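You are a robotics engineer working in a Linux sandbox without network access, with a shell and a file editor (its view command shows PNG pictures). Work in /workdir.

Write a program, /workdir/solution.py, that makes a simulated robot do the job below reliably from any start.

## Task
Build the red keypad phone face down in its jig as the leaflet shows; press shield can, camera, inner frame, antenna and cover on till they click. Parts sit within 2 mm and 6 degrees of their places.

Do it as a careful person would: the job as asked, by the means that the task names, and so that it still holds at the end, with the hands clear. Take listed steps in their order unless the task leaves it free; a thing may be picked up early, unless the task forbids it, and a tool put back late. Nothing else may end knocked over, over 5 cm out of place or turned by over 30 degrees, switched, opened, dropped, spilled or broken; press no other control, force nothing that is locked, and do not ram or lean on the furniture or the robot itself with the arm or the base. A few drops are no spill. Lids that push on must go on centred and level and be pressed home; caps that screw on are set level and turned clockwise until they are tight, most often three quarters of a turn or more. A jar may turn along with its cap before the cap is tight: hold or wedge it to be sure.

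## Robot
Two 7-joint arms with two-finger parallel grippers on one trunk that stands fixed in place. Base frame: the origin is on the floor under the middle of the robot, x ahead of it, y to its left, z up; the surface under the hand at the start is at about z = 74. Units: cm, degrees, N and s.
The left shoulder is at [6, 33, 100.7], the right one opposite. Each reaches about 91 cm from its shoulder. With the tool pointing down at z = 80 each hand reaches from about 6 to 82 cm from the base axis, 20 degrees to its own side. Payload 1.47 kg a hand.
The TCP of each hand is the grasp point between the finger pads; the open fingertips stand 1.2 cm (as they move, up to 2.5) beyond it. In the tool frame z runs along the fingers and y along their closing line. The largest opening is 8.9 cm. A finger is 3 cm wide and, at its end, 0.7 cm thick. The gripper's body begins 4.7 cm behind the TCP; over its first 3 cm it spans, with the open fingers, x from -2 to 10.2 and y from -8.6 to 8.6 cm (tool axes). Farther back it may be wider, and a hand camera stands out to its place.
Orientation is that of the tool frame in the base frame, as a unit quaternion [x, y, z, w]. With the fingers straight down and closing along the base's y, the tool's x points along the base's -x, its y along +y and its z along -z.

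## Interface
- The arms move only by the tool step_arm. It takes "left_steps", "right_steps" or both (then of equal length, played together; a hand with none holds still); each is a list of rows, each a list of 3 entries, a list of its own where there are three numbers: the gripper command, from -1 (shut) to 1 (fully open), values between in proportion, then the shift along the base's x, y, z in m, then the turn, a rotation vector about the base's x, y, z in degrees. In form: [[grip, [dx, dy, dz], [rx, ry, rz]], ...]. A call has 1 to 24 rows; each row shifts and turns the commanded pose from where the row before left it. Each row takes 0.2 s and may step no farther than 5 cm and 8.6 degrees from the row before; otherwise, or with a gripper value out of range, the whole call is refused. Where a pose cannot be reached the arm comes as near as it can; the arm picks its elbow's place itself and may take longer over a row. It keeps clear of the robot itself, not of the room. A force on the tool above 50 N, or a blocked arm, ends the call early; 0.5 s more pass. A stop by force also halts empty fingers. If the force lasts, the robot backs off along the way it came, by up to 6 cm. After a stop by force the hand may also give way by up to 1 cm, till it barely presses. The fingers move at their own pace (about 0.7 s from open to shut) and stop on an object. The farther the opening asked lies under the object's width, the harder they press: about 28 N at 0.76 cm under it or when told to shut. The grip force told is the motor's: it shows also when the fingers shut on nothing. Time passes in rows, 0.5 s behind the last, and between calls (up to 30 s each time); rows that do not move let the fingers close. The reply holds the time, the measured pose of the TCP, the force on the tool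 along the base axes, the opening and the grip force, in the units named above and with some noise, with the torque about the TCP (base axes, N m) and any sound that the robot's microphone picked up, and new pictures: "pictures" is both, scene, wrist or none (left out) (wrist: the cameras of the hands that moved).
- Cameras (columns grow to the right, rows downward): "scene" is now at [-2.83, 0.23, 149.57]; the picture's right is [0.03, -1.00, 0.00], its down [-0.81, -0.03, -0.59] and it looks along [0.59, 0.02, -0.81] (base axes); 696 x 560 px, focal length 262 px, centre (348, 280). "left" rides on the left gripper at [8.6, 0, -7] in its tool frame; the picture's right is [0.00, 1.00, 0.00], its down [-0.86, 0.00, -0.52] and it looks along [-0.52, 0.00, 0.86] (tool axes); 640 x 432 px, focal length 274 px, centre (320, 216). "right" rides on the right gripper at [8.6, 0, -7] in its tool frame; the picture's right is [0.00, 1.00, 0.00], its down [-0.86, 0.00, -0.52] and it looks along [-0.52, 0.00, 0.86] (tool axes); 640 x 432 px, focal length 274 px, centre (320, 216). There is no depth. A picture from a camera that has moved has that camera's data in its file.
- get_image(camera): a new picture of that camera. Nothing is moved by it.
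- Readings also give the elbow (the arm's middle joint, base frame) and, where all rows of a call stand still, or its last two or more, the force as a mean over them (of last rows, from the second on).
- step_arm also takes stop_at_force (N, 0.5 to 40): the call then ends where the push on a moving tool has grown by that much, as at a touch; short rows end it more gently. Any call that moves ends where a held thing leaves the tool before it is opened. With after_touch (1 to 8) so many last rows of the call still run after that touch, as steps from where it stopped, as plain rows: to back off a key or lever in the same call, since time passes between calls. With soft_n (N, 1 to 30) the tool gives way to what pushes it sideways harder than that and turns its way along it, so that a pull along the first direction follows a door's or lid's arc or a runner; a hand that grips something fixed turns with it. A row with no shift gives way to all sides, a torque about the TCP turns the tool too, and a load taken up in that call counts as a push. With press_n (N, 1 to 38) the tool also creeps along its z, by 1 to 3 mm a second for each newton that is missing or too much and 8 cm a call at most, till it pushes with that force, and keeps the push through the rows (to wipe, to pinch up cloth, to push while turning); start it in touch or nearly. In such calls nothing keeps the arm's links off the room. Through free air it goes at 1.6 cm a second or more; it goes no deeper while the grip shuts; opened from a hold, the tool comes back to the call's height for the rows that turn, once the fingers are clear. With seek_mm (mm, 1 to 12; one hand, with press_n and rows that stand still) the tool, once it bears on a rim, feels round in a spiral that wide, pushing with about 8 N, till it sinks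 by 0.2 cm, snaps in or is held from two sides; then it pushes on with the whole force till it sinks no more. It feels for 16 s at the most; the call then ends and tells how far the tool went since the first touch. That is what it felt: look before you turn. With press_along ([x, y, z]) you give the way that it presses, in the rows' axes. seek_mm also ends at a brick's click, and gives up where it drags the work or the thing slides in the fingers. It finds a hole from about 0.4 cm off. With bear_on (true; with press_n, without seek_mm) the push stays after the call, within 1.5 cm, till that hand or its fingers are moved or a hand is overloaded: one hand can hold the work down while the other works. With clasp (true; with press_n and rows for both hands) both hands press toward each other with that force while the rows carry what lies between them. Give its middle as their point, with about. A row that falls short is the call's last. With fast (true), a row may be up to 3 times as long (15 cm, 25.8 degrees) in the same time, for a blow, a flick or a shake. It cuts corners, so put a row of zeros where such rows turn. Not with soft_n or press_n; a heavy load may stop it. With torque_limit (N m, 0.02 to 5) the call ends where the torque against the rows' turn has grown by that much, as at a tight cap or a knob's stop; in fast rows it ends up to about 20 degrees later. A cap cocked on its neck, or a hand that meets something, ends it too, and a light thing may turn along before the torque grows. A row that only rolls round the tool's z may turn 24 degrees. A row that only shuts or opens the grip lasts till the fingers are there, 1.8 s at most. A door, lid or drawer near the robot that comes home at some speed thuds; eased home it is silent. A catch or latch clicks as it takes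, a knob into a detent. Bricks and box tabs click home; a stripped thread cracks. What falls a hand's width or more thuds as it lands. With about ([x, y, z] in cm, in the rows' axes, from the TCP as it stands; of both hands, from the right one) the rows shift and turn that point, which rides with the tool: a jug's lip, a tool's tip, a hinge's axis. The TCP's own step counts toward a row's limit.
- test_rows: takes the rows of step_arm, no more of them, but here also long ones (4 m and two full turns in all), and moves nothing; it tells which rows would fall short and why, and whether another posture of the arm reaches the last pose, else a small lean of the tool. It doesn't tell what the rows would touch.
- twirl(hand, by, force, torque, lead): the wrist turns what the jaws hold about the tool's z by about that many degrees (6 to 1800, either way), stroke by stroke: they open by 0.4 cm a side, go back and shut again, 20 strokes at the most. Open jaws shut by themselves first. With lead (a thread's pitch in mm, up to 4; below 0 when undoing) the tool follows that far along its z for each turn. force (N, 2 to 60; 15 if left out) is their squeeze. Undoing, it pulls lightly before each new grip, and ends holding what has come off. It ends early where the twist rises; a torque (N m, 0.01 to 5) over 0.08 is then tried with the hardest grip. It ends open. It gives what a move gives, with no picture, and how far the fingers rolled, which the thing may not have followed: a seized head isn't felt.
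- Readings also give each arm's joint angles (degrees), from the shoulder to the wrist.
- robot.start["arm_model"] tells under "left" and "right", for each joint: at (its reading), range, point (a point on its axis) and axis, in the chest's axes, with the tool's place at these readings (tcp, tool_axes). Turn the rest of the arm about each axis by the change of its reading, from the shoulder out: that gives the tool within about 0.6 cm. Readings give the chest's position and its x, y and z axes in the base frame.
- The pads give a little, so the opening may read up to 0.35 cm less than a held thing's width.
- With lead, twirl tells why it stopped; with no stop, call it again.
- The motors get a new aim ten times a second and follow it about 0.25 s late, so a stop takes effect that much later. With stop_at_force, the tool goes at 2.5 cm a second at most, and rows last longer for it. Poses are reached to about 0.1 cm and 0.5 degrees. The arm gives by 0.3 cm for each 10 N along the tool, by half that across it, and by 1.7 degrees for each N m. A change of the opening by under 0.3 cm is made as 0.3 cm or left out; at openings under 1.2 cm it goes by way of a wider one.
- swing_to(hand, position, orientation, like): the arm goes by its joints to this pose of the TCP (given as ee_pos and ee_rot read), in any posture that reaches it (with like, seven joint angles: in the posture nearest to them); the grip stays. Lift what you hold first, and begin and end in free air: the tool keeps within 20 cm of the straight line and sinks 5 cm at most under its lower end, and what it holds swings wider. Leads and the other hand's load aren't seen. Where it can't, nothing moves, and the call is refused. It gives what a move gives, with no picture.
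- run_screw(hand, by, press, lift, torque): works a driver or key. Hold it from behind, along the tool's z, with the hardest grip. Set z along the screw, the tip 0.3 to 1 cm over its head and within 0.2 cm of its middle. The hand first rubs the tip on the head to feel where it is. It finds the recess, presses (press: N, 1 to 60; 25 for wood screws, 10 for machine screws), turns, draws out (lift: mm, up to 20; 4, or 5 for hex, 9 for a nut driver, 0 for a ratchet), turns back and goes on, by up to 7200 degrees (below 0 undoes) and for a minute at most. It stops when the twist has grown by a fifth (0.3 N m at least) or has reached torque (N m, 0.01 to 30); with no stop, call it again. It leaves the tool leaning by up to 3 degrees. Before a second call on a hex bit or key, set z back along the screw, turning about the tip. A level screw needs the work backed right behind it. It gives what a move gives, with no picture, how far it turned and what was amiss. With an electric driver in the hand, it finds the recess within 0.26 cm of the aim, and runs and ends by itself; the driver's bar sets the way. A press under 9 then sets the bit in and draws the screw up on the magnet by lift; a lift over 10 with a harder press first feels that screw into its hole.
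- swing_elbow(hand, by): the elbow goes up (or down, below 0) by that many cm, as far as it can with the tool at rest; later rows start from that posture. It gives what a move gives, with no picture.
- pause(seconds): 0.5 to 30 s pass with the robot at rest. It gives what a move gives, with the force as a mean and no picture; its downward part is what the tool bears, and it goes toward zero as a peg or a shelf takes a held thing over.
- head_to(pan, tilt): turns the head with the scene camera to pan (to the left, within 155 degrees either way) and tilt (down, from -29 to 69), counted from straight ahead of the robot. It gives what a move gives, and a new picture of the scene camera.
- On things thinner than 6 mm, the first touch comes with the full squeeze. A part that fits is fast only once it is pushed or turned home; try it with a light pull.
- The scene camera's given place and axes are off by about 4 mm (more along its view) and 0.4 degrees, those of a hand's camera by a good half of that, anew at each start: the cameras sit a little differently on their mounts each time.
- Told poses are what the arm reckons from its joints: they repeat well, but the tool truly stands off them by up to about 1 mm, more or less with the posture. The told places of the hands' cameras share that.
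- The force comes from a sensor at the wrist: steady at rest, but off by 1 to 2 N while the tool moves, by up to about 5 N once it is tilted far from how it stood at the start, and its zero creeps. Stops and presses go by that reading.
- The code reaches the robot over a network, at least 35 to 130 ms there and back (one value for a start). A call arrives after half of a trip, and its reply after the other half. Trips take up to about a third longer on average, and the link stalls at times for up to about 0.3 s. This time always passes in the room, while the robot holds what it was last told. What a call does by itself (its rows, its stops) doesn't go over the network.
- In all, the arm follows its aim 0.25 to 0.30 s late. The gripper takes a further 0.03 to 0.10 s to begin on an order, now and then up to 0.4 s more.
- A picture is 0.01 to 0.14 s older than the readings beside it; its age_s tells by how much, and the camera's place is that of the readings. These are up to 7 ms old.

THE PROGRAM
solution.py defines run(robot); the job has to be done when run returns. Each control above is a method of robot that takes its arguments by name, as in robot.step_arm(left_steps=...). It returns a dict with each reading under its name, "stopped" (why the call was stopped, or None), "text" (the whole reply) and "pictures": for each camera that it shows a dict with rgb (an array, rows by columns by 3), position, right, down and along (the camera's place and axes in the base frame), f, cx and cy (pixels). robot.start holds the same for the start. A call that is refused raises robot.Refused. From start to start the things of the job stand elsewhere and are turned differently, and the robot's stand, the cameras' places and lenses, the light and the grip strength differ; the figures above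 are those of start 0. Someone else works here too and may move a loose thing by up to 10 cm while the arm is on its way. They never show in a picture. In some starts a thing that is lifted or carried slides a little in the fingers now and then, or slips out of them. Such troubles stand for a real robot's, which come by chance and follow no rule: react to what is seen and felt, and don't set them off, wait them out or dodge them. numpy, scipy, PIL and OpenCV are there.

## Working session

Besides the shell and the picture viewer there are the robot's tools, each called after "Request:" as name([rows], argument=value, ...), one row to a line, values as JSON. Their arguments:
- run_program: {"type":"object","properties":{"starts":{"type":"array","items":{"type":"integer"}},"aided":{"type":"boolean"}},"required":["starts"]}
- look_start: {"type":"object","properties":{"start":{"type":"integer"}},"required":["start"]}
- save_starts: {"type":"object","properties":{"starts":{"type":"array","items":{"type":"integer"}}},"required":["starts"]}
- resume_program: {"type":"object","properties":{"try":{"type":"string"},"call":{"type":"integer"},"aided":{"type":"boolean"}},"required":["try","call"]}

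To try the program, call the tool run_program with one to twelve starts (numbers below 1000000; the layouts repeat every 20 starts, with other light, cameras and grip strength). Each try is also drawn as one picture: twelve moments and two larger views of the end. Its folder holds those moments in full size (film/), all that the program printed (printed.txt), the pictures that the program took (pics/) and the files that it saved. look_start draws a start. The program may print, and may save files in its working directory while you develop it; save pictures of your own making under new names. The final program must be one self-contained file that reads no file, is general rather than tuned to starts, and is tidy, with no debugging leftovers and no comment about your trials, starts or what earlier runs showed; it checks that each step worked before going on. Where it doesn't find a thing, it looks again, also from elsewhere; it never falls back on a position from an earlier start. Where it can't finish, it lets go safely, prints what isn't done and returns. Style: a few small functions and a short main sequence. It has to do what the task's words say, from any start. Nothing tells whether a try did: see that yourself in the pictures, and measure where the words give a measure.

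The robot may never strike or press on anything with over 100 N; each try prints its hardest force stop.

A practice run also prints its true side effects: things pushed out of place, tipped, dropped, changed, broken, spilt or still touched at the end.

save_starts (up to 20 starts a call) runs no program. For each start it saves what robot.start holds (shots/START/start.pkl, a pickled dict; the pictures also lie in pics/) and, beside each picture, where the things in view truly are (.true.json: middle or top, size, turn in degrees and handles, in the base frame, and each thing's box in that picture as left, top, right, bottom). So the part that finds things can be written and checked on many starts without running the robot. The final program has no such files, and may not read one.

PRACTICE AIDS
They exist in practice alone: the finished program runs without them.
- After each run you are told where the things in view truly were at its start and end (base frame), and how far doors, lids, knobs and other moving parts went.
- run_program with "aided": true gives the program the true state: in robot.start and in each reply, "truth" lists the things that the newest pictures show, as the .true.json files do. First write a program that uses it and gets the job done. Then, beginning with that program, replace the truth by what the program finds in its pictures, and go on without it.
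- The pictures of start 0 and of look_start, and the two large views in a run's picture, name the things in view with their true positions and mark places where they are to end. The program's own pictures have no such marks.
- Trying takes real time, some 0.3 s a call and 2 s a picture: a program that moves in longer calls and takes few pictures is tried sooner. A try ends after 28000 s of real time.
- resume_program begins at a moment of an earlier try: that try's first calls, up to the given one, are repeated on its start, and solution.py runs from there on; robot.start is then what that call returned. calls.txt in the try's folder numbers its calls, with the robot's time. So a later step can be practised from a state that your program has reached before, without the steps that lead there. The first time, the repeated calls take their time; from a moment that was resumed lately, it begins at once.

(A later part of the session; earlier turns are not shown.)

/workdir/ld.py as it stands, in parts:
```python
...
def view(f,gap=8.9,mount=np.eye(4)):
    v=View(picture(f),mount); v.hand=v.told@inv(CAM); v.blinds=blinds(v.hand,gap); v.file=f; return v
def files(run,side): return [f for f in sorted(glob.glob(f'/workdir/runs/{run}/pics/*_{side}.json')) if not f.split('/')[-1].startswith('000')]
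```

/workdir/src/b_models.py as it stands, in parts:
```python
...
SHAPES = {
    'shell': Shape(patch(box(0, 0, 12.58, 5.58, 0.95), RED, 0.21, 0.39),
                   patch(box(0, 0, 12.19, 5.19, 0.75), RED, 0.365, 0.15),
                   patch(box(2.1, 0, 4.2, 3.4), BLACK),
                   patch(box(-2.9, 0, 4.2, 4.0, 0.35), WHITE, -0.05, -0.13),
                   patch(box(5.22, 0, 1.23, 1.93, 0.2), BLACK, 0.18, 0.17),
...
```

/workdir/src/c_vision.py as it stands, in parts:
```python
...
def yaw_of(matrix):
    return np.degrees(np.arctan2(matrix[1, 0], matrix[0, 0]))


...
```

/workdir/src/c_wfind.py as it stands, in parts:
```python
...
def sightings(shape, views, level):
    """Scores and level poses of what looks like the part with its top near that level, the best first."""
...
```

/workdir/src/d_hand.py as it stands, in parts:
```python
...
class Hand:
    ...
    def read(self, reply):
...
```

```bash
cd /workdir && cat src/d_hand.py src/e_bench.py
```

```text
# ---------------------------------------------------------------- a hand

WIDEST, REACH = 8.9, 70
FLIP = pose(turn=(0, 180, 0))
POSTURE = [30, -10, -10, 112, -3, 78, -120]


class Trouble(Exception):
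    """Something did not go as planned."""


def finger_length(gap):
    """How far the fingertips stand beyond the TCP."""
    return np.interp(gap, (0, 2, 3, 4, 5, 5.6, 7, 8.9), (2.46, 2.55, 2.52, 2.45, 2.33, 2.24, 1.92, 1.25))


class Hand:
    """An arm. Its place is the TCP's pose, with z up the fingers and x away from the camera."""

    def __init__(self, robot, side):
        self.robot, self.side = robot, side
        self.sign = 1 if side == 'left' else -1
        self.mount, self.opening, self.held_width = np.eye(4), WIDEST, 0
        self.phone = None
        self.read(robot.start)

    def read(self, reply):
        turn = Rotation.from_quat(reply[self.side + '_ee_rot']).as_rotvec(degrees=True)
        self.place = pose(reply[self.side + '_ee_pos'], turn) @ FLIP
        self.gap = reply[self.side + '_finger_gap']
        if self.gap < self.held_width - 0.3:
            self.held_width = 0
            raise Trouble('it slipped out of the fingers')
        return reply

    def stretch(self, place):
        """How far a place lies from the shoulder, seen from above."""
        return np.hypot(place[0, 3] - 6, place[1, 3] - 33 * self.sign)

    def terms(self, place):
        """Position, yaw within the wrist's range, and lean."""
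        yaw = self.sign * ((self.sign * yaw_of(place) + 70) % 360 - 70)
        return np.r_[place[:3, 3], yaw, turn_of(flat((0, 0, 0), -yaw) @ place)]

    def rows(self, targets, stride):
        """Rows that lead from the present place through the targets."""
        rows, before = [], self.place
        for target in targets:
            one, other = self.terms(before), self.terms(target)
            count = 1 + int(max(np.linalg.norm((other - one)[:3]) / stride, np.linalg.norm((other - one)[3:]) / 8))
            for terms in np.linspace(one, other, count + 1)[1:]:
                place = flat(terms[:3], terms[3]) @ pose(turn=terms[4:])
                rows.append([2 * self.opening / WIDEST - 1, list((place - before)[:3, 3] / 100),
                             list(turn_of(place @ inv(before)))])
                before = place
        return rows

    def move(self, *targets, stride=4.0, rest=1, **options):
        rows = self.rows(list(targets) + [targets[-1]] * rest, stride)
        for first in range(0, len(rows), 24):
            reply = self.read(self.robot.step_arm(**{self.side + '_steps': rows[first:first + 24]}, **options))
            if reply['stopped']:
                if 'stop_at_force' not in options: log('   STOPPED', reply['stopped'])  #dev
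                break
        return reply

    def swing(self, target):
        """Goes by the joints, which brings the arm into its usual posture."""
        self.move(at_least(self.place, TABLE + 18))
        quaternion = Rotation.from_matrix((target @ FLIP)[:3, :3]).as_quat()
        self.read(self.robot.swing_to(hand=self.side, position=list(target[:3, 3]), orientation=list(quaternion),
                                      like=POSTURE))

    def park(self):
        self.swing(flat((42, 48 * self.sign, TABLE + 26), 60 * self.sign))

    def travel(self, target):
        """Goes up, across and down to the target."""
        level = max(TABLE + 6.8, target[2, 3])
        self.move(at_least(self.place, level), at_least(target, level), target)
        if not self.is_at(target):
            log('   SHORT', fmt(inv(target) @ self.place))  #dev
            self.swing(at_least(target, TABLE + 18))
            self.move(target)
        if not self.is_at(target):
            raise Trouble('the hand could not get there')

    def is_at(self, target):
        miss = inv(target) @ self.place
        return np.linalg.norm(miss[:3, 3]) < 0.6 and np.linalg.norm(turn_of(miss)) < 3

    def settle(self, target, within=0.02, tries=10):
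        """Lands on the target again and again, until it is hit that closely."""
        self.move(target)
        for attempt in range(tries):
            if np.abs((target - self.place)[:3, 3] / (1, 1, 2)).max() <= within * (1 + attempt / tries):
                break
            self.move(raised(target, 0.3), target)

    def lower(self, target):
        """Goes slowly down to the target, and tells whether it touched something on the way."""
        return bool(self.move(target, stride=0.2, stop_at_force=2.5)['stopped'])

    def feel(self, by=1.8):
        """Goes down till it bears lightly on something, and tells how high the fingertips are then."""
        if not self.lower(raised(self.place, -by)):
            raise Trouble('nothing was felt under the fingers')
        self.move(self.place, rest=3, press_n=4)
        return self.tip_height()

    def tip_height(self):
        return self.place[2, 3] - finger_length(self.gap)

    def grip(self, opening):
        self.opening, self.held_width = np.clip(opening, 0, WIDEST), 0
        return self.move(self.place)

    def look(self):
        """A view from the hand's camera, in which the fingers block the sight."""
        picture = self.move(self.place, rest=0, pictures='wrist')['pictures'][self.side]
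        tip, half = finger_length(self.gap), self.gap / 2
        blinds = [(self.place, np.array([-3, -9, 4.5]), np.array([3, 9, 20]))]
        for side in (self.place, self.place @ flat((0, 0, 0), 180)):
            blinds += [(side, np.array([-1.6, half - 0.1, -tip - 0.1]), np.array([1.6, half + 0.9, 3])),
                       (side, np.array([-1.6, half, 1.5 - tip]), np.array([1.6, half + 1.6, 6])),
                       (side, np.array([-1.8, half - 1, 4 - tip]), np.array([1.8, 9, 6]))]
        return View(picture, self.mount, blinds, self.place)

    def stereo(self, above, farthest):
        """Views from beside a place, where x stays under farthest, and from the place itself."""
        sides = [above @ pose((x, y * self.sign, 0)) for x in (4.5, 0, -4) for y in (5, -5)]
        side = min(sides, key=lambda place: max(0, self.stretch(place) - REACH, place[0, 3] - farthest))
        views = []
        for place in (side, above):
            self.travel(place)
            views.append(self.look())
        return views


# ---------------------------------------------------------------- the leaflet

# A part's top goes to seat in the frame of its base. The jaws take it turned by turn, off its middle by offset,
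# and with their tips depth under its top. Held at the end of its way down, it is at most entered above its seat.
Step = namedtuple('Step', 'name base seat turn offset depth entered clicks')
STEPS = [Step('keymat', 'shell', (-2.9, 0, 0.28), 0, (0, 0), 0.45, None, False),
         Step('screen', 'shell', (2.1, 0, 0.33), 90, (0, 0), 0.45, None, False),
         Step('earpiece', 'shell', (5.22, 0, 0.37), 0, (0, 0), 0.32, None, False),
         Step('main board', 'shell', (0, 0, 0.52), 0, (0, 0), 0.48, 0.55, False),
         Step('shield can', 'main board', (-3.8, 0, 0.3), 0, (0, 0), 0.3, 0.17, True),
         Step('camera', 'main board', (4.1, 0, 0.59), 0, (0, 0), 0.36, 0.18, True),
         Step('sim card', 'main board', (0.8, 0, 0.09), 0, (0, 0), 0.45, None, False),
         Step('motor', 'main board', (3.9, -1.7, 0.65), 90, (0, -0.6), 0.4, 0.1, False),
         Step('inner frame', 'main board', (0, 0, 0.45), 0, (0, 0), 0.38, 0.17, True),
         Step('antenna', 'inner frame', (5.36, -0.36, 0.45), 0, (0, 0), 0.3, 0.17, True),
         Step('loudspeaker', 'inner frame', (-4.4, 0.4, 0.42), 0, (0, 0), 0.3, 0.17, False),
         Step('battery', 'inner frame', (0.05, 0, 0.5), 0, (0, 0), 0.34, 0.19, False),
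         Step('cover', 'inner frame', (0, 0, 0.72), 0, (0, 0), 0.8, 0.15, True)]


# ---------------------------------------------------------------- the work place

SURVEYS = ([(-10, 19), (5, 19), (-10, -19), (5, -19)],
           [(-14, 5), (-3, 31), (9, 10), (-14, -5), (-3, -31), (9, -10)])


class Bench:
    """The two hands, the mat, where the parts lay at first, and where those in the phone now sit."""

    def __init__(self, robot):
        self.hands, self.active = (Hand(robot, 'left'), Hand(robot, 'right')), None
        for hand in self.hands:
            hand.park()
        self.mat = look_for_mat(robot)
        self.first_places, self.seats = {}, {'shell': np.eye(4)}
        self.views = self.survey(SURVEYS[0])
        for name in sorted(SHAPES, key=lambda name: name == 'camera'):
            for place in self.candidates(name, self.views)[:1]:
                self.first_places[name] = place

    def use(self, hand):
        """Gets the other hand out of the way."""
        if self.active not in (None, hand):
            self.active.park()
        self.active = hand
        return hand

    def hand_for(self, *places):
        return self.use(min(self.hands, key=lambda hand: max(hand.stretch(place) for place in places)))

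    def survey(self, spots):
        views = []
        for x, y in spots:
            hand = self.use(self.hands[y < 0])
            hand.opening = WIDEST
            hand.travel(flat((min(self.mat[0] + x, 62), self.mat[1] + y, TABLE + 19)))
            views.append(hand.look())
        return views

    def surveys(self):
        """The pictures at hand, then new ones, then some from elsewhere."""
        yield self.views
        for spots in SURVEYS:
            self.views = self.survey(spots)
            yield self.views

    def candidates(self, name, views):
        """Where the views may show the part. What lies where another part was found counts for less."""
        def taken(place):
            return any((np.abs(inv(other) @ place)[:2, 3] < SHAPES[other_name].size / 2 + 0.3).all()
                       for other_name, other in self.first_places.items() if other_name != name)

        level = TABLE + 1.0 - SHAPES[name].low[2]
        ranked = [(score - 0.4 * taken(place), place) for score, place in sightings(SHAPES[name], views, level)]
        return [place for score, place in sorted(ranked, key=lambda pair: -pair[0]) if score > 0.25]

    def stereo(self, above):
        return self.active.stereo(above, farthest=self.mat[0] + 14)


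def look_for_mat(robot):
    for pan, tilt in ((0, 50), (0, 38), (25, 50), (-25, 50)):
        middle = find_mat(View(robot.head_to(pan=pan, tilt=tilt)['pictures']['scene']))
        if middle is not None:
            return middle
    raise Trouble('the mat was not found')


def calibrate(bench, hand, shell):
    """Measures the empty shell with this hand, and with it how the camera sits on the hand."""
    shape, views = SHAPES['shell'], []
    bench.use(hand)
    for x, y, yaw in ((0, 4, 0), (0, -4, 0), (4, 0, 0), (3, 3, 90), (-3, 3, 90)):
        hand.travel(flat(shell[:3, 3] + (x, y * hand.sign, 5.5), yaw * hand.sign))
        views.append(hand.look())
    shell = fit(shape, shell, views, (0.5, 0.5, 0.3, 0, 0, 3), (0.2, 0.2, 0.2, 0.3, 0.3, 0.3), span=16)[0]
    hand.opening = 4.6
    hand.travel(raised(shell, 4.2))
    shell[2, 3] = hand.feel(2.5) - shape.high[2]
    hand.move(raised(hand.place, 2))
    for span in (14, 6, 3, 0):
        shell, share, change = fit(shape, shell, views, (0.5, 0.5, 0, 0, 0, 3), (0.2,) * 3 + (0.3,) * 3, span)
        hand.mount = hand.mount @ change
        for view in views:
            view.camera = view.told @ hand.mount
        log('cal', hand.side, fmt(shell), '%.2f' % share, fmt(hand.mount))  #dev
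    hand.phone, hand.opening = shell, WIDEST
    return share > 0.7


def find_phone(bench):
    for views in bench.surveys():
        for shell in bench.candidates('shell', views)[:1]:
            if all(calibrate(bench, hand, shell) for hand in bench.hands[::-1]):
                return
    raise Trouble('the shell was not found')
```

```bash
cd /workdir && cat src/f_steps.py exp6.py dev.py build.py
```

```text
# ---------------------------------------------------------------- picking a part up


def width_of(step):
    return SHAPES[step.name].size[0 if step.turn else 1]


def grasp_for(hand, step, part):
    """The hand's pose in the frame of the part, the way round that suits the wrist."""
    grasp = flat((*step.offset, finger_length(width_of(step)) - step.depth), step.turn * hand.sign)
    inward = np.degrees(np.arctan2(33 - hand.sign * part[1, 3], part[0, 3] - 6))
    if hand.sign * yaw_of(part @ grasp) < min(-inward - 10, -15):
        return grasp @ flat((0, 0, 0), 180)
    return grasp


def least_turned(shape, place):
    """The pose nearest to straight ahead among those that look the same."""
    yaw, period = yaw_of(place), shape.symmetry or 1e-6
    return place @ flat((0, 0, 0), (yaw + period / 2) % period - period / 2 - yaw)


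def measure(bench, step, rough):
    """Looks closely at a loose part, and follows it if it has been moved. Returns its pose or None."""
    shape = SHAPES[step.name]
    for _ in range(3):
        rough = least_turned(shape, rough)
        hand = bench.hand_for(rough, bench.active.phone @ bench.seats[step.base] @ flat(step.seat))
        hand.opening = WIDEST
        views = bench.stereo(raised(rough @ grasp_for(hand, step, rough), 3))
        near = [place for place in bench.candidates(step.name, views) if apart(place, rough) < 14]
        if not near:
            return None
        expected, rough = rough, near[0]
        if apart(rough, expected) < 3:
            break
        log('   MOVED', fmt(expected), fmt(rough))  #dev
    tilt, yaw = 4 * (step.name == 'cover'), 5 * bool(shape.symmetry)
    starts = [raised(rough, z) @ flat((0, 0, 0), turn) for z in (-0.4, 0.3)
              for turn in (0, 180)[:1 + (shape.symmetry == 360)]]
    place = max((fit(shape, start, views, (0.5, 0.5, 0.5, tilt, tilt, yaw), span=10) for start in starts),
                key=lambda result: result[1])[0]
    place, share, _ = fit(shape, place, views, (0.5, 0.5, 0.5, tilt, tilt, yaw), span=2)
    log('found', hand.side, fmt(place), '%.2f' % share, truth(step.name)); show('found ' + step.name, shape, place, views)  #dev
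    return least_turned(shape, place) if share > 0.55 else None


def find(bench, step):
    for views in bench.surveys():
        for rough in bench.candidates(step.name, views)[:2]:
            part = measure(bench, step, rough)
            if part is not None:
                return part
    raise Trouble('it was not found')


def pick(hand, step, part):
    """Takes the part, after letting it find its middle between the jaws. Returns its pose in the hand."""
    width, grasp = width_of(step), part @ grasp_for(hand, step, part)
    hand.opening = width + 0.7
    hand.travel(raised(grasp, 1.5))
    if hand.lower(grasp):
        raise Trouble('something was in the way of the fingers')
    hand.settle(grasp, within=0.03, tries=5)
    held = inv(hand.place) @ part
    for opening in (0.1, -0.8, 0.35, -0.8):
        hand.grip(width + opening)
    log('gap', hand.gap, width, fmt(held))  #dev
    if abs(hand.gap - width) > 0.3:
        raise Trouble('the fingers missed it')
    hand.held_width = width
    hand.move(raised(hand.place, 1.5), stride=0.8)
    return held


# ---------------------------------------------------------------- putting it in


def measure_base(bench, step, views, span=4):
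    """The pose of what the part goes onto, which the parts above it partly hide."""
    phone, names = bench.active.phone, list(bench.seats)
    above = [(SHAPES[name], phone @ bench.seats[name]) for name in names[names.index(step.base) + 1:]]
    views = [view.behind(above) for view in views]
    base, share, _ = fit(SHAPES[step.base], phone @ bench.seats[step.base], views, (0.2, 0.2, 0, 0, 0, 1), span=span)
    log('  base', fmt(inv(phone @ bench.seats[step.base]) @ base), '%.2f' % share, 'free', fmt(inv(base) @ fit(SHAPES[step.base], base, views, (0.2, 0.2, .2, 1, 1, 1))[0]))  #dev
    show('base ' + step.name, SHAPES[step.base], base, views)  #dev
    if share < 0.4:
        raise Trouble('the phone was not where it had been')
    bench.active.phone = base @ inv(bench.seats[step.base])
    return base


def aim(bench, step, held):
    """Measures part and seat in the same pictures. Returns the hand's pose that brings them together."""
    hand, shape = bench.active, SHAPES[step.name]
    views = bench.stereo(raised(hand.phone @ bench.seats[step.base] @ flat(step.seat) @ inv(held), 2.6))
    tilt = 2 if shape.size.max() > 4 else 0.7
    was = held  #dev
    held, share, _ = fit(shape, held, [view.from_hand() for view in views],
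                         (0.2, 0.1, 0.015, tilt, tilt, 1 * bool(shape.symmetry)), span=6)
    log('held', fmt(inv(was) @ held), '%.2f' % share, 'free', fmt(inv(was) @ fit(shape, held, [view.from_hand() for view in views], (.2, .2, .2, 4, 4, 1 * bool(shape.symmetry)))[0]))  #dev
    show('held ' + step.name, shape, held, [view.from_hand() for view in views])  #dev
    if share < 0.45:
        raise Trouble('it was not seen in the fingers')
    base = measure_base(bench, step, [view.behind([(shape, view.hand @ held)]) for view in views])
    return base @ flat(step.seat) @ ERR(step) @ inv(held)


def circle(hand, radius):
    """Rubs round in a widening spiral and back to the middle, pressing lightly."""
    middle, turns = hand.place, np.arange(1, 23) * np.pi / 4
    radii = np.minimum(1, 0.4 + turns / 12) * radius
    hand.move(*[pose((r * np.cos(turn), r * np.sin(turn), 0)) @ middle for r, turn in zip(radii, turns)], middle,
              press_n=4)


def put(hand, step, target):
    """Lowers the part as far as it goes, feeling for the way in if need be, and lets go."""
    def height():
        return hand.place[2, 3] - target[2, 3]

    hand.settle(raised(target, 1.1 if step.name == 'main board' else 0.8))
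    hand.feel()
    log('down', '%.2f' % height(), (hand.place - target)[:2, 3])  #dev
    if step.entered is None:
        hand.settle(raised(target, height() + 0.06))
    else:
        for radius in (0.15, 0.25):
            if height() > step.entered:
                circle(hand, radius)
                log('circle', radius, '%.2f' % height(), (hand.place - target)[:2, 3])  #dev
        hand.move(raised(hand.place, 0.03))
    reply = hand.grip(width_of(step) + 0.4)
    log('open', '%.2f' % height(), (hand.place - target)[:2, 3], notes(reply))  #dev
    hand.move(raised(hand.place, 1.5), stride=0.7)


def inspect(bench, step):
    """The seat's pose, and the part's pose in its frame."""
    hand, shape = bench.active, SHAPES[step.name]
    seat = hand.phone @ bench.seats[step.base] @ flat(step.seat)
    hand.opening = WIDEST
    views = bench.stereo(raised(upright(seat), 5))
    part, share, _ = fit(shape, raised(seat, 0.05), views, (0.3, 0.3, 0.15, 4, 4, 4 * bool(shape.symmetry)), span=8)
    show('seat ' + step.name, shape, part, views)  #dev
    if step.name not in ('inner frame', 'cover'):
        seat = measure_base(bench, step, [view.behind([(shape, part)]) for view in views]) @ flat(step.seat)
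    log('LOOK', fmt(inv(seat) @ part), '%.2f' % share, truth(step.name))  #dev
    if share < 0.45:
        raise Trouble('it was not seen in its place')
    return seat, inv(seat) @ part


def touch_top(hand, step, part):
    """Sets the shut fingertips on the part, and tells how high they are then."""
    hand.opening = 0
    top = raised(flat(part[:3, 3]), SHAPES[step.name].high[2] + finger_length(0))
    hand.move(raised(top, 2.5), raised(top, 0.6), rest=2)
    return hand.feel() - SHAPES[step.name].high[2]


def stroke(hand, step, off):
    """Draws the part with the fingertips towards its seat, and farther towards where it dips in."""
    dip = off[2, :2] * SHAPES[step.name].size
    way = -(off[:2, 3] + 0.5 * dip)
    way = way * (1 + (0.2 if np.linalg.norm(dip) > 0.1 else 0.08) / np.linalg.norm(way))
    end = pose((*way, 0)) @ hand.place @ flat((0, 0, 0), -yaw_of(off))
    hand.move(end, stride=0.05, rest=2, press_n=4)
    return way


def press_home(hand):
    for force in (20, 28, 35):
        reply = hand.move(hand.place, rest=6, press_n=force)
        log('press', force, '%.2f' % hand.tip_height(), notes(reply))  #dev
        if 'snap' in reply['text']:
            return True
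    return False

def run(robot):
    robot=Spy(robot); DEV['err']=.1
    bench=Bench(robot); find_phone(bench)
    for step in STEPS:
        log('=====',step.name,round(time.time()-DEV['t0']))
        try:
            for attempt in range(3):
                try:
                    part=find(bench,step); hand=bench.active
                    held=pick(hand,step,part); target=aim(bench,step,held); break
                except Trouble as t:
                    log('TROUBLE',t)
                    if bench.active.held_width or attempt==2: raise
                    bench.active.move(raised(bench.active.place,3))
            put(hand,step,target)
            for k in range(4):
                seat,off=inspect(bench,step)
                h=touch_top(hand,step,seat@off)-seat[2,3]; log('FEEL %.2f'%h)
                t=DEV['truth'].get(TRUE[step.name])
                if k==3 or ((t['tilt']<1 if t else tilt_of(off)<2) and h<(.07+.15*step.clicks)): break
                w=stroke(hand,step,off); log('STROKE',w,'%.2f'%(hand.tip_height()-SHAPES[step.name].high[2]-seat[2,3]))
                hand.move(raised(hand.place,1.5),stride=.7)
            if step.clicks:
                press_home(hand); hand.move(raised(hand.place,.8),stride=.4); log('AFTER %.2f'%(hand.feel()-SHAPES[step.name].high[2]-seat[2,3]))
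            hand.move(raised(hand.place,1.5),stride=.7)
            bench.seats[step.name]=bench.seats[step.base]@flat(step.seat)
        except Trouble as t:
            log('GAVE UP',t); print('gave up',step.name,t); break
    bench.active.park()


import time
np.set_printoptions(precision=2,suppress=True,linewidth=200)
TRUE={'keymat':'white keymat','screen':'small screen','earpiece':'gold earpiece','main board':'green main board','shield can':'shield can','camera':'square camera','sim card':'yellow sim card','motor':'blue vibration motor','inner frame':'grey inner frame','antenna':'orange antenna','loudspeaker':'round loudspeaker','battery':'white battery pack','cover':'red battery cover','shell':'red face shell'}
DEV=dict(n=0,calls=0,truth={},t0=time.time(),err=0,rng=None)
def fmt(P): return '[%.2f %.2f %.2f|%.1f %.1f %.1f]'%(*P[:3,3],*turn_of(P))
def notes(r): return [l[:70] for l in r['text'].split('\n') if l.startswith(('heard','stopped'))] or ''
def log(*a):
    with open('log.txt','a') as f: print('%4d'%DEV['calls'],*a,file=f)
def truth(name):
    t=DEV['truth'].get(TRUE[name])
    return '' if t is None else 'T%s y%d t%d %s'%(t['centre'],(t['yaw']+270)%360-180,t['tilt'],t['foot_top_z'])
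def show(tag,shape,place,views):
    cv2.imwrite('o%04d_%s.jpg'%(DEV['calls'],tag.replace(' ','_')),np.hstack([overlay(shape,place,v,360) for v in views])[...,::-1])
def ERR(step):
    e=DEV['err']
    if not e: return np.eye(4)
    E=flat((*DEV['rng'].uniform(-e,e,2),0)); log('err',fmt(E)); return E
class Spy:
    def __init__(self,robot):
        self.robot=robot; self.start=robot.start; self.Refused=robot.Refused
        DEV['rng']=np.random.default_rng(int(abs(robot.start['left_ee_pos'][0]*1000)))
    def __getattr__(self,name):
        def call(**k):
            r=getattr(self.robot,name)(**k); DEV['calls']+=1
            if r.get('truth') and r.get('pictures'): DEV['truth']={t['name']:t for t in r['truth']}
            if 'heard' in r['text']: log('   heard',notes(r))
            return r
        return call
import sys,glob,re
src=''.join(open(f).read() for f in sorted(glob.glob('/workdir/src/[a-%s]_*.py'%(sys.argv[1]))))
if len(sys.argv)>2:
    d=open('/workdir/dv.py').read(); src+='\n'+d[d.index('def overlay'):d.index('def grid')]
    for f in sys.argv[2:]: src+=open(f).read()
else:
    src=''.join(l for l in src.splitlines(True) if not l.rstrip().endswith('#dev')).replace(' @ ERR(step)','')
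open('/workdir/solution.py','w').write(src)
```

```bash
cd /workdir && cat ld.py lg.py mo.py t4.py truth.py; ls runs; ls runs/014_start38 | head -80; ls runs/014_start38/pics | tail -30
```

```text
import glob,json,pickle,copy
for f in sorted(glob.glob('/workdir/src/[abcd]_*.py')): exec(compile(open(f).read(),f,'exec'))
d=open('/workdir/dv.py').read(); exec(d[d.index('np.set_print'):d.index('def tip')])
def fmt(P): return '%s turn %s'%(P[:3,3],turn_of(P).round(2))
CAM=np.eye(4); CAM[:3,3]=(-8.6,0,7); CAM[:3,:3]=np.c_[(0,1,0),(.857,0,.515),(.515,0,-.857)]
def picture(f):
    p=json.load(open(f)); p['rgb']=cv2.imread(f[:-5]+'.png')[...,::-1]; return p
def blinds(place,gap):
    tip, half = finger_length(gap), gap / 2
    b = [(place, np.array([-3, -9, 4.5]), np.array([3, 9, 20]))]
    for side in (place, place @ flat((0, 0, 0), 180)):
        b += [(side, np.array([-1.6, half - 0.1, -tip - 0.1]), np.array([1.6, half + 0.9, 3])),
                   (side, np.array([-1.6, half, 1.5 - tip]), np.array([1.6, half + 1.6, 6])),
                   (side, np.array([-1.8, half - 1, 4 - tip]), np.array([1.8, 9, 6]))]
    return b
def view(f,gap=8.9,mount=np.eye(4)):
    v=View(picture(f),mount); v.hand=v.told@inv(CAM); v.blinds=blinds(v.hand,gap); v.file=f; return v
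def files(run,side): return [f for f in sorted(glob.glob(f'/workdir/runs/{run}/pics/*_{side}.json')) if not f.split('/')[-1].startswith('000')]
import sys,re,glob
pat=sys.argv[2] if len(sys.argv)>2 else '.'
for f in sorted(glob.glob('/workdir/runs/%s/log.txt'%sys.argv[1])):
    print('#',f.split('/')[-2])
    for l in open(f):
        if re.search(pat,l):
            l=re.sub(r'\s+',' ',l.strip()).replace('[ ','[').replace(' ]',']').replace(', ',' '); l=re.sub(r'(?<![\d.])0\.(?=\d)','.',l); l=l.replace('-.00','0').replace('.00','0').replace('-.0 ','0 ').replace('|.0 .0 ','|')
            print(l[:150] if len(sys.argv)>3 or '=====' in l else l.split(' ',1)[1][:150])
import sys,glob,cv2,numpy as np
fs=[f for p in sys.argv[2:] for f in sorted(glob.glob('/workdir/runs/'+p))]; n=int(sys.argv[1]); ims=[]
for f in fs:
    im=cv2.imread(f); im=cv2.resize(im,(int(im.shape[1]*300/im.shape[0]),300),interpolation=cv2.INTER_AREA); im=im[:,:600]; im=np.pad(im,((0,0),(0,600-im.shape[1]),(0,0)))
    cv2.putText(im,f.split('start')[1][:40],(3,14),0,.5,(0,255,255),1); ims.append(im)
ims+=[np.zeros_like(ims[0])]*(-len(ims)%n)
cv2.imwrite('/workdir/v/a.png',np.vstack([np.hstack(ims[i:i+n]) for i in range(0,len(ims),n)])); print(len(fs))
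exec(open('ld.py').read()); exec(open('expc.py').read().split('# name')[0])
import time,sys
from multiprocessing import Pool
cv2.setNumThreads(1)
import os
EX=int(os.environ.get('EX',0)); MARG=float(os.environ.get('MARG',.4)); SIG=float(os.environ.get('SIG',100)); SOFT=float(os.environ.get('SOFT',8)); LUM=float(os.environ.get('LUM',.5))
def one(f):
    D=pickle.load(open(f,'rb')); views=[]; res={}
    for p in D['pics'].values():
        v=View(p); v.blinds=blinds(v.told@inv(CAM),8.9); views.append(v)
    T={t['name']:t for t in D['truth']}; mid=np.array(T['red face shell']['centre'])-(4,0,0); t0=time.time()
    m=find_mat(View(D['scene'])); out='%s mat %s\n'%(f.split('/')[1],None if m is None else (m-mid)[:2].round(1))
    for n,S in SHAPES.items():
        if len(sys.argv)>2 and n not in sys.argv[2]: continue
        r=sightings(S,views,75.0-S.low[2]); r=[(s,p) for s,p in r if not any(k!=n and TRUE[k] in T and (np.abs(apply(inv(flat((*T[TRUE[k]]['centre'][:2],0),T[TRUE[k]]['yaw']+90)),p[:3,3])[:2])<SHAPES[k].size/2+.3).all() for k in SHAPES)] if EX else r; t=T.get(TRUE[n])
        if t is None: out+=' ?%s %s;'%(n,[(round(float(s),2),p[:2,3].round(1)) for s,p in r[:2]]); continue
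        d=[np.linalg.norm(p[:2,3]-t['centre'][:2]) for s,p in r]; k=int(np.argmin(d)) if d else -1
        if k<0 or d[k]>1.5: out+=' MISS %s %s;'%(n,[round(float(s),2) for s,p in r[:3]]); continue
        oth=[(s,p) for i,(s,p) in enumerate(r) if i!=k]; y=(yaw_of(r[k][1])-t['yaw']-90+(S.symmetry or 1)/2)%(S.symmetry or 1)-(S.symmetry or 1)/2
        res[n]=(r[k][0],oth[0][0] if oth else 0); out+=' %s %d/%d%s%s;'%(n[:3],100*r[k][0],100*oth[0][0] if oth else 0,' RANK%d@%s'%(k,(r[0][1][:2,3]-mid[:2]).round()) if k else '',' Y%d'%y if abs(y)>12 else '') if k or abs(y)>12 else ''
    return out.replace('\n',' ')+' %ds'%(time.time()-t0),res
with Pool(2) as p:
    R=[]
    for o,res in p.imap(one,sorted(glob.glob('runs/%s/survey.pkl'%sys.argv[1]))): print(o); R.append(res)
    for n in SHAPES:
        a=np.array([r[n] for r in R if n in r])
        if len(a): print('%-12s true min %.2f med %.2f | other med %.2f max %.2f'%(n,a[:,0].min(),np.median(a[:,0]),np.median(a[:,1]),a[:,1].max()))
import json,glob,sys
def things(s):
    d={}
    for f in glob.glob(f'shots/{s}/pics/*.true.json'):
        for t in json.load(open(f))['things']: d[t['name']]=t
    return d
if __name__=='__main__':
  for s in range(20):
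    print('==',s)
    for n,t in sorted(things(s).items()):
        print('  %-22s'%n,t['centre'],t['size'],t['yaw'],t['tilt'],t['foot_top_z'], {k:v for k,v in t.items() if k not in('name','centre','size','yaw','tilt','foot_top_z','box')} or '')
002_start3
003_start3
004_start3
005_start3
006_start2
007_start2
008_start2
009_start2
010_start1
010_start2
011_start1
011_start10
011_start12
011_start13
011_start18
011_start2
012_start10
012_start9
013_start0
013_start11
013_start14
013_start16
013_start17
013_start3
013_start4
013_start5
013_start6
013_start7
013_start8
013_start9
014_start21
014_start22
014_start32
014_start38
calls.txt
film
film.png
log.txt
o0051_found_keymat.jpg
o0064_base_keymat.jpg
o0064_held_keymat.jpg
o0081_base_keymat.jpg
o0081_seat_keymat.jpg
o0091_found_screen.jpg
o0105_base_screen.jpg
o0105_held_screen.jpg
o0127_base_screen.jpg
o0127_seat_screen.jpg
o0136_base_screen.jpg
o0136_seat_screen.jpg
o0146_found_earpiece.jpg
o0163_base_earpiece.jpg
o0163_held_earpiece.jpg
o0178_base_earpiece.jpg
o0178_seat_earpiece.jpg
o0187_base_earpiece.jpg
o0187_seat_earpiece.jpg
o0196_base_earpiece.jpg
o0196_seat_earpiece.jpg
o0205_base_earpiece.jpg
o0205_seat_earpiece.jpg
o0215_found_main_board.jpg
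o0230_base_main_board.jpg
o0230_held_main_board.jpg
o0245_base_main_board.jpg
o0245_seat_main_board.jpg
o0255_found_shield_can.jpg
o0267_base_shield_can.jpg
o0267_held_shield_can.jpg
o0287_base_shield_can.jpg
o0287_seat_shield_can.jpg
o0307_found_camera.jpg
o0321_base_camera.jpg
o0321_held_camera.jpg
o0335_base_camera.jpg
o0335_seat_camera.jpg
o0347_found_sim_card.jpg
o0362_base_sim_card.jpg
o0362_held_sim_card.jpg
o0388_base_sim_card.jpg
o0388_seat_sim_card.jpg
o0397_base_sim_card.jpg
o0397_seat_sim_card.jpg
o0406_base_sim_card.jpg
o0406_seat_sim_card.jpg
o0414_found_motor.jpg
o0426_base_motor.jpg
o0426_held_motor.jpg
o0436_base_motor.jpg
o0436_seat_motor.jpg
o0446_found_inner_frame.jpg
o0459_base_inner_frame.jpg
o0459_held_inner_frame.jpg
o0472_seat_inner_frame.jpg
o0487_found_antenna.jpg
o0499_found_antenna.jpg
o0511_found_antenna.jpg
o0523_base_antenna.jpg
o0523_held_antenna.jpg
o0535_base_antenna.jpg
o0535_seat_antenna.jpg
o0547_found_loudspeaker.jpg
o0561_base_loudspeaker.jpg
o0561_held_loudspeaker.jpg
o0583_base_loudspeaker.jpg
o0583_seat_loudspeaker.jpg
o0592_base_loudspeaker.jpg
o0592_seat_loudspeaker.jpg
o0600_found_battery.jpg
o0615_base_battery.jpg
o0615_held_battery.jpg
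o0628_base_battery.jpg
o0628_seat_battery.jpg
o0637_base_battery.jpg
797_left.json
797_left.png
799_left.json
799_left.png
801_left.json
801_left.png
805_right.json
805_right.png
807_right.json
807_right.png
811_left.json
811_left.png
813_left.json
813_left.png
815_left.json
815_left.png
817_left.json
817_left.png
819_left.json
819_left.png
824_right.json
824_right.png
826_right.json
826_right.png
828_right.json
828_right.png
832_left.json
832_left.png
834_left.json
834_left.png
```

```bash
cd /workdir && cat runs/014_start38/log.txt | tail -120
```

```text
 321 err [0.08 0.07 0.00|0.0 0.0 0.0]
 328 down 0.06 [ 0.01 -0.03]
 330 open 0.07 [-0.   -0.03] 
 335   base [0.01 0.05 0.00|0.0 0.0 0.1] 0.73 free [-0.01 -0.01 0.05|1.2 0.2 0.1]
 335 LOOK [0.06 0.14 -0.02|-8.0 -4.1 -1.5] 0.56 T[48.2, -0.9, 76.5] y0 t0 [76.0, 76.9]
 338 FEEL 0.11
 339    heard ['heard: snap']
 339 press 20 76.72 ['heard: snap']
 342 AFTER 0.02
 343 ===== sim card 968
 347 found right [34.54 -20.08 75.45|0.0 0.0 0.0] 0.92 T[34.5, -20.0, 75.3] y0 t0 [75.3, 75.4]
 357 gap 2.48 2.5 [0.05 -0.00 -2.01|-0.1 0.0 -0.2]
 362 held [-0.05 -0.09 0.00|0.1 -1.0 -0.3] 0.79 free [-0.09 -0.08 0.03|-0.4 -2.5 -0.6]
 362   base [-0.04 -0.01 0.00|0.0 0.0 -0.1] 0.81 free [-0.00 -0.00 0.01|0.6 -0.1 0.1]
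 362 err [0.09 0.00 0.00|0.0 0.0 0.0]
 371 down 0.61 [0.05 0.08]
 383 open 0.68 [-0.02 -0.03] 
 388   base [-0.00 -0.08 0.00|0.0 0.0 0.1] 0.83 free [-0.02 -0.01 0.05|2.6 -0.1 0.1]
 388 LOOK [0.11 0.10 0.22|1.5 -3.0 0.5] 0.99 T[45.0, -0.9, 76.1] y0 t0 [76.1, 76.2]
 391 FEEL 0.16
 392 STROKE [-0.3  -0.26] 0.11
 397   base [-0.01 0.01 0.00|0.0 0.0 0.0] 0.84 free [-0.02 -0.01 0.07|2.4 -0.1 0.0]
 397 LOOK [-0.02 -0.07 0.15|-3.2 -2.1 1.1] 0.93 T[44.8, -1.1, 76.0] y1 t4 [75.9, 76.2]
 400 FEEL 0.10
 401 STROKE [-0.01  0.34] -0.01
 406   base [0.03 0.09 0.00|0.0 0.0 -0.0] 0.78 free [-0.02 -0.01 0.06|0.6 0.1 0.1]
 406 LOOK [-0.04 0.04 0.03|1.3 -0.7 0.6] 0.93 T[44.8, -0.9, 76.0] y0 t0 [75.9, 76.0]
 409 FEEL -0.02
 410 ===== motor 1183
 414 found right [49.08 -19.58 75.90|0.0 0.0 0.4] 0.88 T[49.0, -19.5, 75.6] y0 t0 [75.3, 75.9]
 421 gap 1.53 1.5 [-0.62 0.02 -2.13|-0.1 0.0 90.1]
 426 held [-0.03 -0.00 -0.01|-0.4 0.1 0.2] 0.84 free [-0.03 -0.20 -0.25|-1.5 0.2 0.1]
 426   base [0.02 -0.00 0.00|0.0 0.0 -0.1] 0.50 free [0.01 0.01 0.07|-1.3 -0.1 0.0]
 426 err [-0.05 -0.07 0.00|0.0 0.0 0.0]
 429 down 0.01 [0.05 0.01]
 431 open 0.01 [ 0.05 -0.  ] 
 436   base [-0.03 -0.02 0.00|0.0 0.0 0.3] 0.84 free [-0.00 -0.00 0.01|-0.4 0.1 0.0]
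 436 LOOK [0.06 -0.05 -0.04|-10.4 -2.2 -0.8] 0.75 T[48.0, -2.6, 76.2] y0 t0 [75.9, 76.6]
 439 FEEL -0.03
 440 ===== inner frame 1276
 446 found left [44.43 9.01 75.10|0.0 0.0 0.0] 0.99 T[44.5, 9.0, 75.0] y0 t0 [74.6, 75.4]
 454 gap 5.08 5.1 [0.02 0.01 -1.95|0.1 0.2 0.0]
 459 held [-0.02 -0.02 -0.02|-0.3 -0.1 0.2] 0.91 free [-0.02 -0.02 -0.02|-0.3 -0.1 0.2]
 459   base [-0.13 -0.00 0.00|0.0 0.0 -0.9] 0.41 free [-0.07 0.13 0.29|-0.5 0.1 0.9]
 459 err [0.06 -0.04 0.00|0.0 0.0 0.0]
 463 down 0.34 [ 0.08 -0.05]
 464 circle 0.15 0.20 [-0.03  0.05]
 465 circle 0.25 0.17 [0.02 0.04]
 467 open 0.18 [0.02 0.04] 
 472 LOOK [0.10 -0.02 0.23|-0.0 0.2 0.5] 0.78 T[44.0, -1.0, 76.4] y0 t0 [76.1, 76.8]
 475 FEEL 0.17
 476 press 20 76.46 
 477    heard ['heard: snap']
 477 press 28 76.36 ['heard: snap']
 480 AFTER 0.03
 481 ===== antenna 1440
 487 found right [49.02 -27.09 75.81|0.0 0.0 -0.3] 0.77 T[49.0, -27.0, 75.5] y0 t0 [75.3, 75.8]
 494 gap 1.81 2.58 [0.00 0.02 -2.29|0.1 0.3 0.1]
 494 TROUBLE the fingers missed it
 499 found right [49.05 -27.36 75.80|0.0 0.0 -0.6] 0.79 T[49.0, -27.2, 75.5] y-1 t0 [75.3, 75.8]
 506 gap 1.76 2.58 [0.01 -0.01 -2.20|-0.2 -0.1 -0.0]
 506 TROUBLE the fingers missed it
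 511 found right [49.04 -27.42 75.81|0.0 0.0 -0.9] 0.78 T[49.0, -27.3, 75.5] y0 t0 [75.3, 75.8]
 518 gap 2.6 2.58 [-0.01 -0.01 -2.21|0.2 0.0 0.1]
 523 held [-0.04 -0.13 -0.01|0.1 -0.8 -0.5] 0.74 free [0.10 -0.11 -0.16|-0.3 -3.5 -0.7]
 523   base [0.01 -0.08 0.00|0.0 0.0 -0.1] 0.72 free [-0.03 -0.00 0.07|-0.3 -0.0 -0.0]
 523 err [0.01 -0.04 0.00|0.0 0.0 0.0]
 526 down 0.30 [-0.01  0.01]
 527 circle 0.15 0.29 [-0.05  0.  ]
 528 circle 0.25 0.26 [-0.07  0.  ]
 530 open 0.28 [-0.1  -0.01] 
 535   base [0.02 0.04 0.00|0.0 0.0 0.3] 0.69 free [-0.03 0.01 0.07|-0.7 -0.3 -0.2]
 535 LOOK [-0.07 -0.05 0.31|-4.7 -2.6 -3.0] 0.56 T[49.5, -1.4, 76.8] y1 t0 [76.5, 77.0]
 538 FEEL 0.17
 539    heard ['heard: snap']
 539 press 20 76.78 ['heard: snap']
 542 AFTER 0.06
 543 ===== loudspeaker 1646
 547 found right [42.13 -11.53 75.69|0.0 0.0 0.0] 0.75 T[42.0, -11.5, 75.5] y0 t0 [75.3, 75.7]
 556 gap 2.0 1.92 [-0.00 0.02 -2.20|-0.1 -0.2 0.3]
 561 held [0.04 -0.10 -0.00|0.8 0.3 0.0] 0.80 free [0.12 -0.10 -0.09|2.0 -0.3 -0.0]
 561   base [-0.00 0.06 0.00|0.0 0.0 -0.4] 0.73 free [-0.01 -0.02 0.08|-0.8 -0.8 -0.5]
 561 err [0.01 0.06 0.00|0.0 0.0 0.0]
 574 down 0.23 [0.06 0.02]
 575 circle 0.15 0.23 [-0.02  0.  ]
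 576 circle 0.25 0.18 [-0.05 -0.1 ]
 578 open 0.20 [-0.06 -0.11] 
 583   base [-0.01 -0.04 0.00|0.0 0.0 -0.4] 0.64 free [-0.04 -0.01 0.07|-0.7 -0.5 -0.2]
 583 LOOK [-0.03 -0.05 0.10|-0.6 0.1 0.4] 0.76 T[39.6, -0.6, 76.6] y-1 t0 [76.4, 76.9]
 586 FEEL 0.08
 587 STROKE [0.06 0.13] 0.08
 592   base [-0.01 -0.00 0.00|0.0 0.0 0.1] 0.62 free [-0.03 0.01 0.06|-0.7 -0.7 -0.3]
 592 LOOK [0.01 0.02 0.10|-0.2 0.0 -0.1] 0.74 T[39.7, -0.5, 76.6] y-1 t0 [76.4, 76.9]
 595 FEEL 0.06
 596 ===== battery 1807
 600 found right [31.10 8.95 75.82|0.0 0.0 0.0] 0.83 T[31.0, 9.0, 75.5] y0 t0 [75.3, 75.8]
 610 gap 3.6 3.58 [-0.00 0.04 -2.14|0.1 -0.0 -0.2]
 615 held [-0.02 -0.11 -0.00|0.2 -0.5 0.2] 0.82 free [-0.01 -0.11 -0.01|0.2 -0.6 0.2]
 615   base [0.00 0.02 0.00|0.0 0.0 0.1] 0.72 free [-0.01 0.00 0.04|-1.3 -0.8 -0.5]
 615 err [0.07 -0.09 0.00|0.0 0.0 0.0]
 619 down 0.35 [0.09 0.05]
 620 circle 0.15 0.35 [0.03 0.03]
 621 circle 0.25 0.39 [ 0.06 -0.03]
 623 open 0.40 [ 0.05 -0.04] 
 628   base [-0.01 0.01 0.00|0.0 0.0 0.0] 0.76 free [-0.01 -0.00 0.10|-2.1 -0.6 -0.3]
 628 LOOK [0.14 -0.15 0.37|0.2 -0.8 -0.3] 0.85 T[44.3, -1.1, 76.9] y0 t0 [76.7, 77.2]
 631 FEEL 0.30
 632 STROKE [-0.24  0.19] 0.27
 637   base [0.02 0.02 0.00|0.0 0.0 -0.1] 0.77 free [-0.02 0.00 0.07|-1.7 -0.6 -0.1]
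 637 LOOK [0.10 -0.03 0.24|0.4 -3.6 -0.0] 0.83 T[44.3, -0.9, 76.8] y0 t3 [76.4, 77.2]
 640 FEEL 0.29
 641 STROKE [-0.46  0.03] 0.05
 646   base [0.00 -0.01 0.00|0.0 0.0 0.1] 0.73 free [-0.03 0.01 0.05|-1.4 -0.5 -0.2]
 646 LOOK [-0.12 -0.03 0.09|0.3 -0.6 -0.1] 0.79 T[44.0, -0.9, 76.7] y0 t0 [76.4, 76.9]
 649 FEEL 0.05
 650 ===== cover 1990
 692 TROUBLE it was not found
 733 TROUBLE it was not found
 774 TROUBLE it was not found
 774 GAVE UP it was not found
```

```bash
cd /workdir && sed -n 645,700p runs/014_start38/calls.txt | cut -c1-200; ls runs/014_start38/pics | sed -n '1,12p'; ls runs/014_start38/pics | awk -F_ '$1>700' | tr '\n' ' '
```

```text
645 1001.2 s step_arm
646 1002.1 s step_arm
647 1003.7 s step_arm
648 1005.3 s step_arm
649 1006.7 s step_arm
650 1008.1 s step_arm
651 1010.0 s step_arm
652 1012.4 s swing_to
653 1016.2 s step_arm
654 1017.1 s step_arm
655 1018.7 s step_arm
656 1019.6 s step_arm
657 1022.8 s step_arm
658 1023.6 s step_arm
659 1025.6 s step_arm
660 1026.5 s step_arm
661 1027.5 s step_arm
662 1028.9 s swing_to
663 1032.3 s step_arm
664 1033.1 s step_arm
665 1035.2 s step_arm
666 1036.0 s step_arm
667 1037.7 s step_arm
668 1039.0 s swing_to
669 1041.5 s step_arm
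670 1042.3 s step_arm
671 1044.0 s step_arm
672 1044.8 s step_arm
673 1048.5 s step_arm
674 1049.4 s step_arm
675 1052.2 s step_arm
676 1053.1 s step_arm
677 1055.7 s step_arm
678 1056.5 s step_arm
679 1057.7 s step_arm
680 1059.9 s swing_to
681 1063.6 s step_arm
682 1064.4 s step_arm
683 1067.2 s step_arm
684 1068.1 s step_arm
685 1070.7 s step_arm
686 1071.6 s step_arm
687 1073.5 s step_arm
688 1075.7 s swing_to
689 1078.9 s step_arm
690 1079.7 s step_arm
691 1081.4 s step_arm
692 1082.2 s step_arm
693 1083.7 s step_arm
694 1086.2 s step_arm
695 1087.0 s step_arm
696 1088.7 s step_arm
697 1089.5 s step_arm
698 1092.8 s step_arm
699 1093.6 s step_arm
700 1095.6 s step_arm
000_left.json
000_left.png
000_right.json
000_right.png
000_scene.json
000_scene.png
006_scene.json
006_scene.png
008_left.json
008_left.png
011_left.json
011_left.png
702_right.json 702_right.png 710_left.json 710_left.png 712_left.json 712_left.png 714_left.json 714_left.png 716_left.json 716_left.png 721_right.json 721_right.png 723_right.json 723_right.png 727_left.json 727_left.png 729_left.json 729_left.png 731_left.json 731_left.png 733_left.json 733_left.png 735_left.json 735_left.png 739_right.json 739_right.png 741_right.json 741_right.png 743_right.json 743_right.png 747_left.json 747_left.png 749_left.json 749_left.png 752_left.json 752_left.png 755_left.json 755_left.png 757_left.json 757_left.png 759_left.json 759_left.png 763_right.json 763_right.png 765_right.json 765_right.png 769_left.json 769_left.png 771_left.json 771_left.png 773_left.json 773_left.png 775_left.json 775_left.png 777_left.json 777_left.png 781_right.json 781_right.png 783_right.json 783_right.png 785_right.json 785_right.png 790_left.json 790_left.png 792_left.json 792_left.png 795_left.json 795_left.png 797_left.json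 797_left.png 799_left.json 799_left.png 801_left.json 801_left.png 805_right.json 805_right.png 807_right.json 807_right.png 811_left.json 811_left.png 813_left.json 813_left.png 815_left.json 815_left.png 817_left.json 817_left.png 819_left.json 819_left.png 824_right.json 824_right.png 826_right.json 826_right.png 828_right.json 828_right.png 832_left.json 832_left.png 834_left.json 834_left.png 
```

```bash
cd /workdir && export OPENBLAS_NUM_THREADS=1 && cat > t8.py <<'E'
exec(open('ld.py').read())
import sys
fs=[f for f in files('014_start38','left')]
sel=[f for f in fs if int(f.split('/')[-1].split('_')[0])<16 or 700<int(f.split('/')[-1].split('_')[0])<736]
ims=[]
for f in sel:
    v=view(f); r=sightings(SHAPES['cover'],[v],75+1.52)
    print(f.split('/')[-1],v.hand[:3,3].round(1),[(round(float(s),2),p[:2,3].round(1),round(yaw_of(p))) for s,p in r[:3]])
    im=cv2.imread(f[:-5]+'.png'); im=cv2.resize(im,(480,324)); cv2.putText(im,f.split('/')[-1],(3,14),0,.5,(0,255,255),1); ims.append(im)
ims+=[np.zeros_like(ims[0])]*(-len(ims)%3)
cv2.imwrite('v/a.png',np.vstack([np.hstack(ims[i:i+3]) for i in range(0,len(ims),3)]))
E
python t8.py
```

```text
008_left.json [29.8 17.2 93.1] []
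011_left.json [44.9 17.2 93. ] [(0.66, array([41.8, 29.8]), 20)]
710_left.json [44.3 36.2 81.1] []
712_left.json [41.8 29.8 81. ] []
714_left.json [29.8 17.3 93.1] []
716_left.json [44.9 17.2 93. ] [(0.63, array([41.7, 29.6]), 20)]
727_left.json [44.2 35.8 81. ] []
729_left.json [41.5 29.6 81. ] []
731_left.json [25.8  3.3 93. ] [(0.3, array([41. , 29.2]), 20)]
733_left.json [36.9 29.2 93.1] [(0.33, array([41.6, 30.2]), 20)]
735_left.json [48.8  8.2 93.1] [(0.37, array([41.9, 29. ]), 25)]
```

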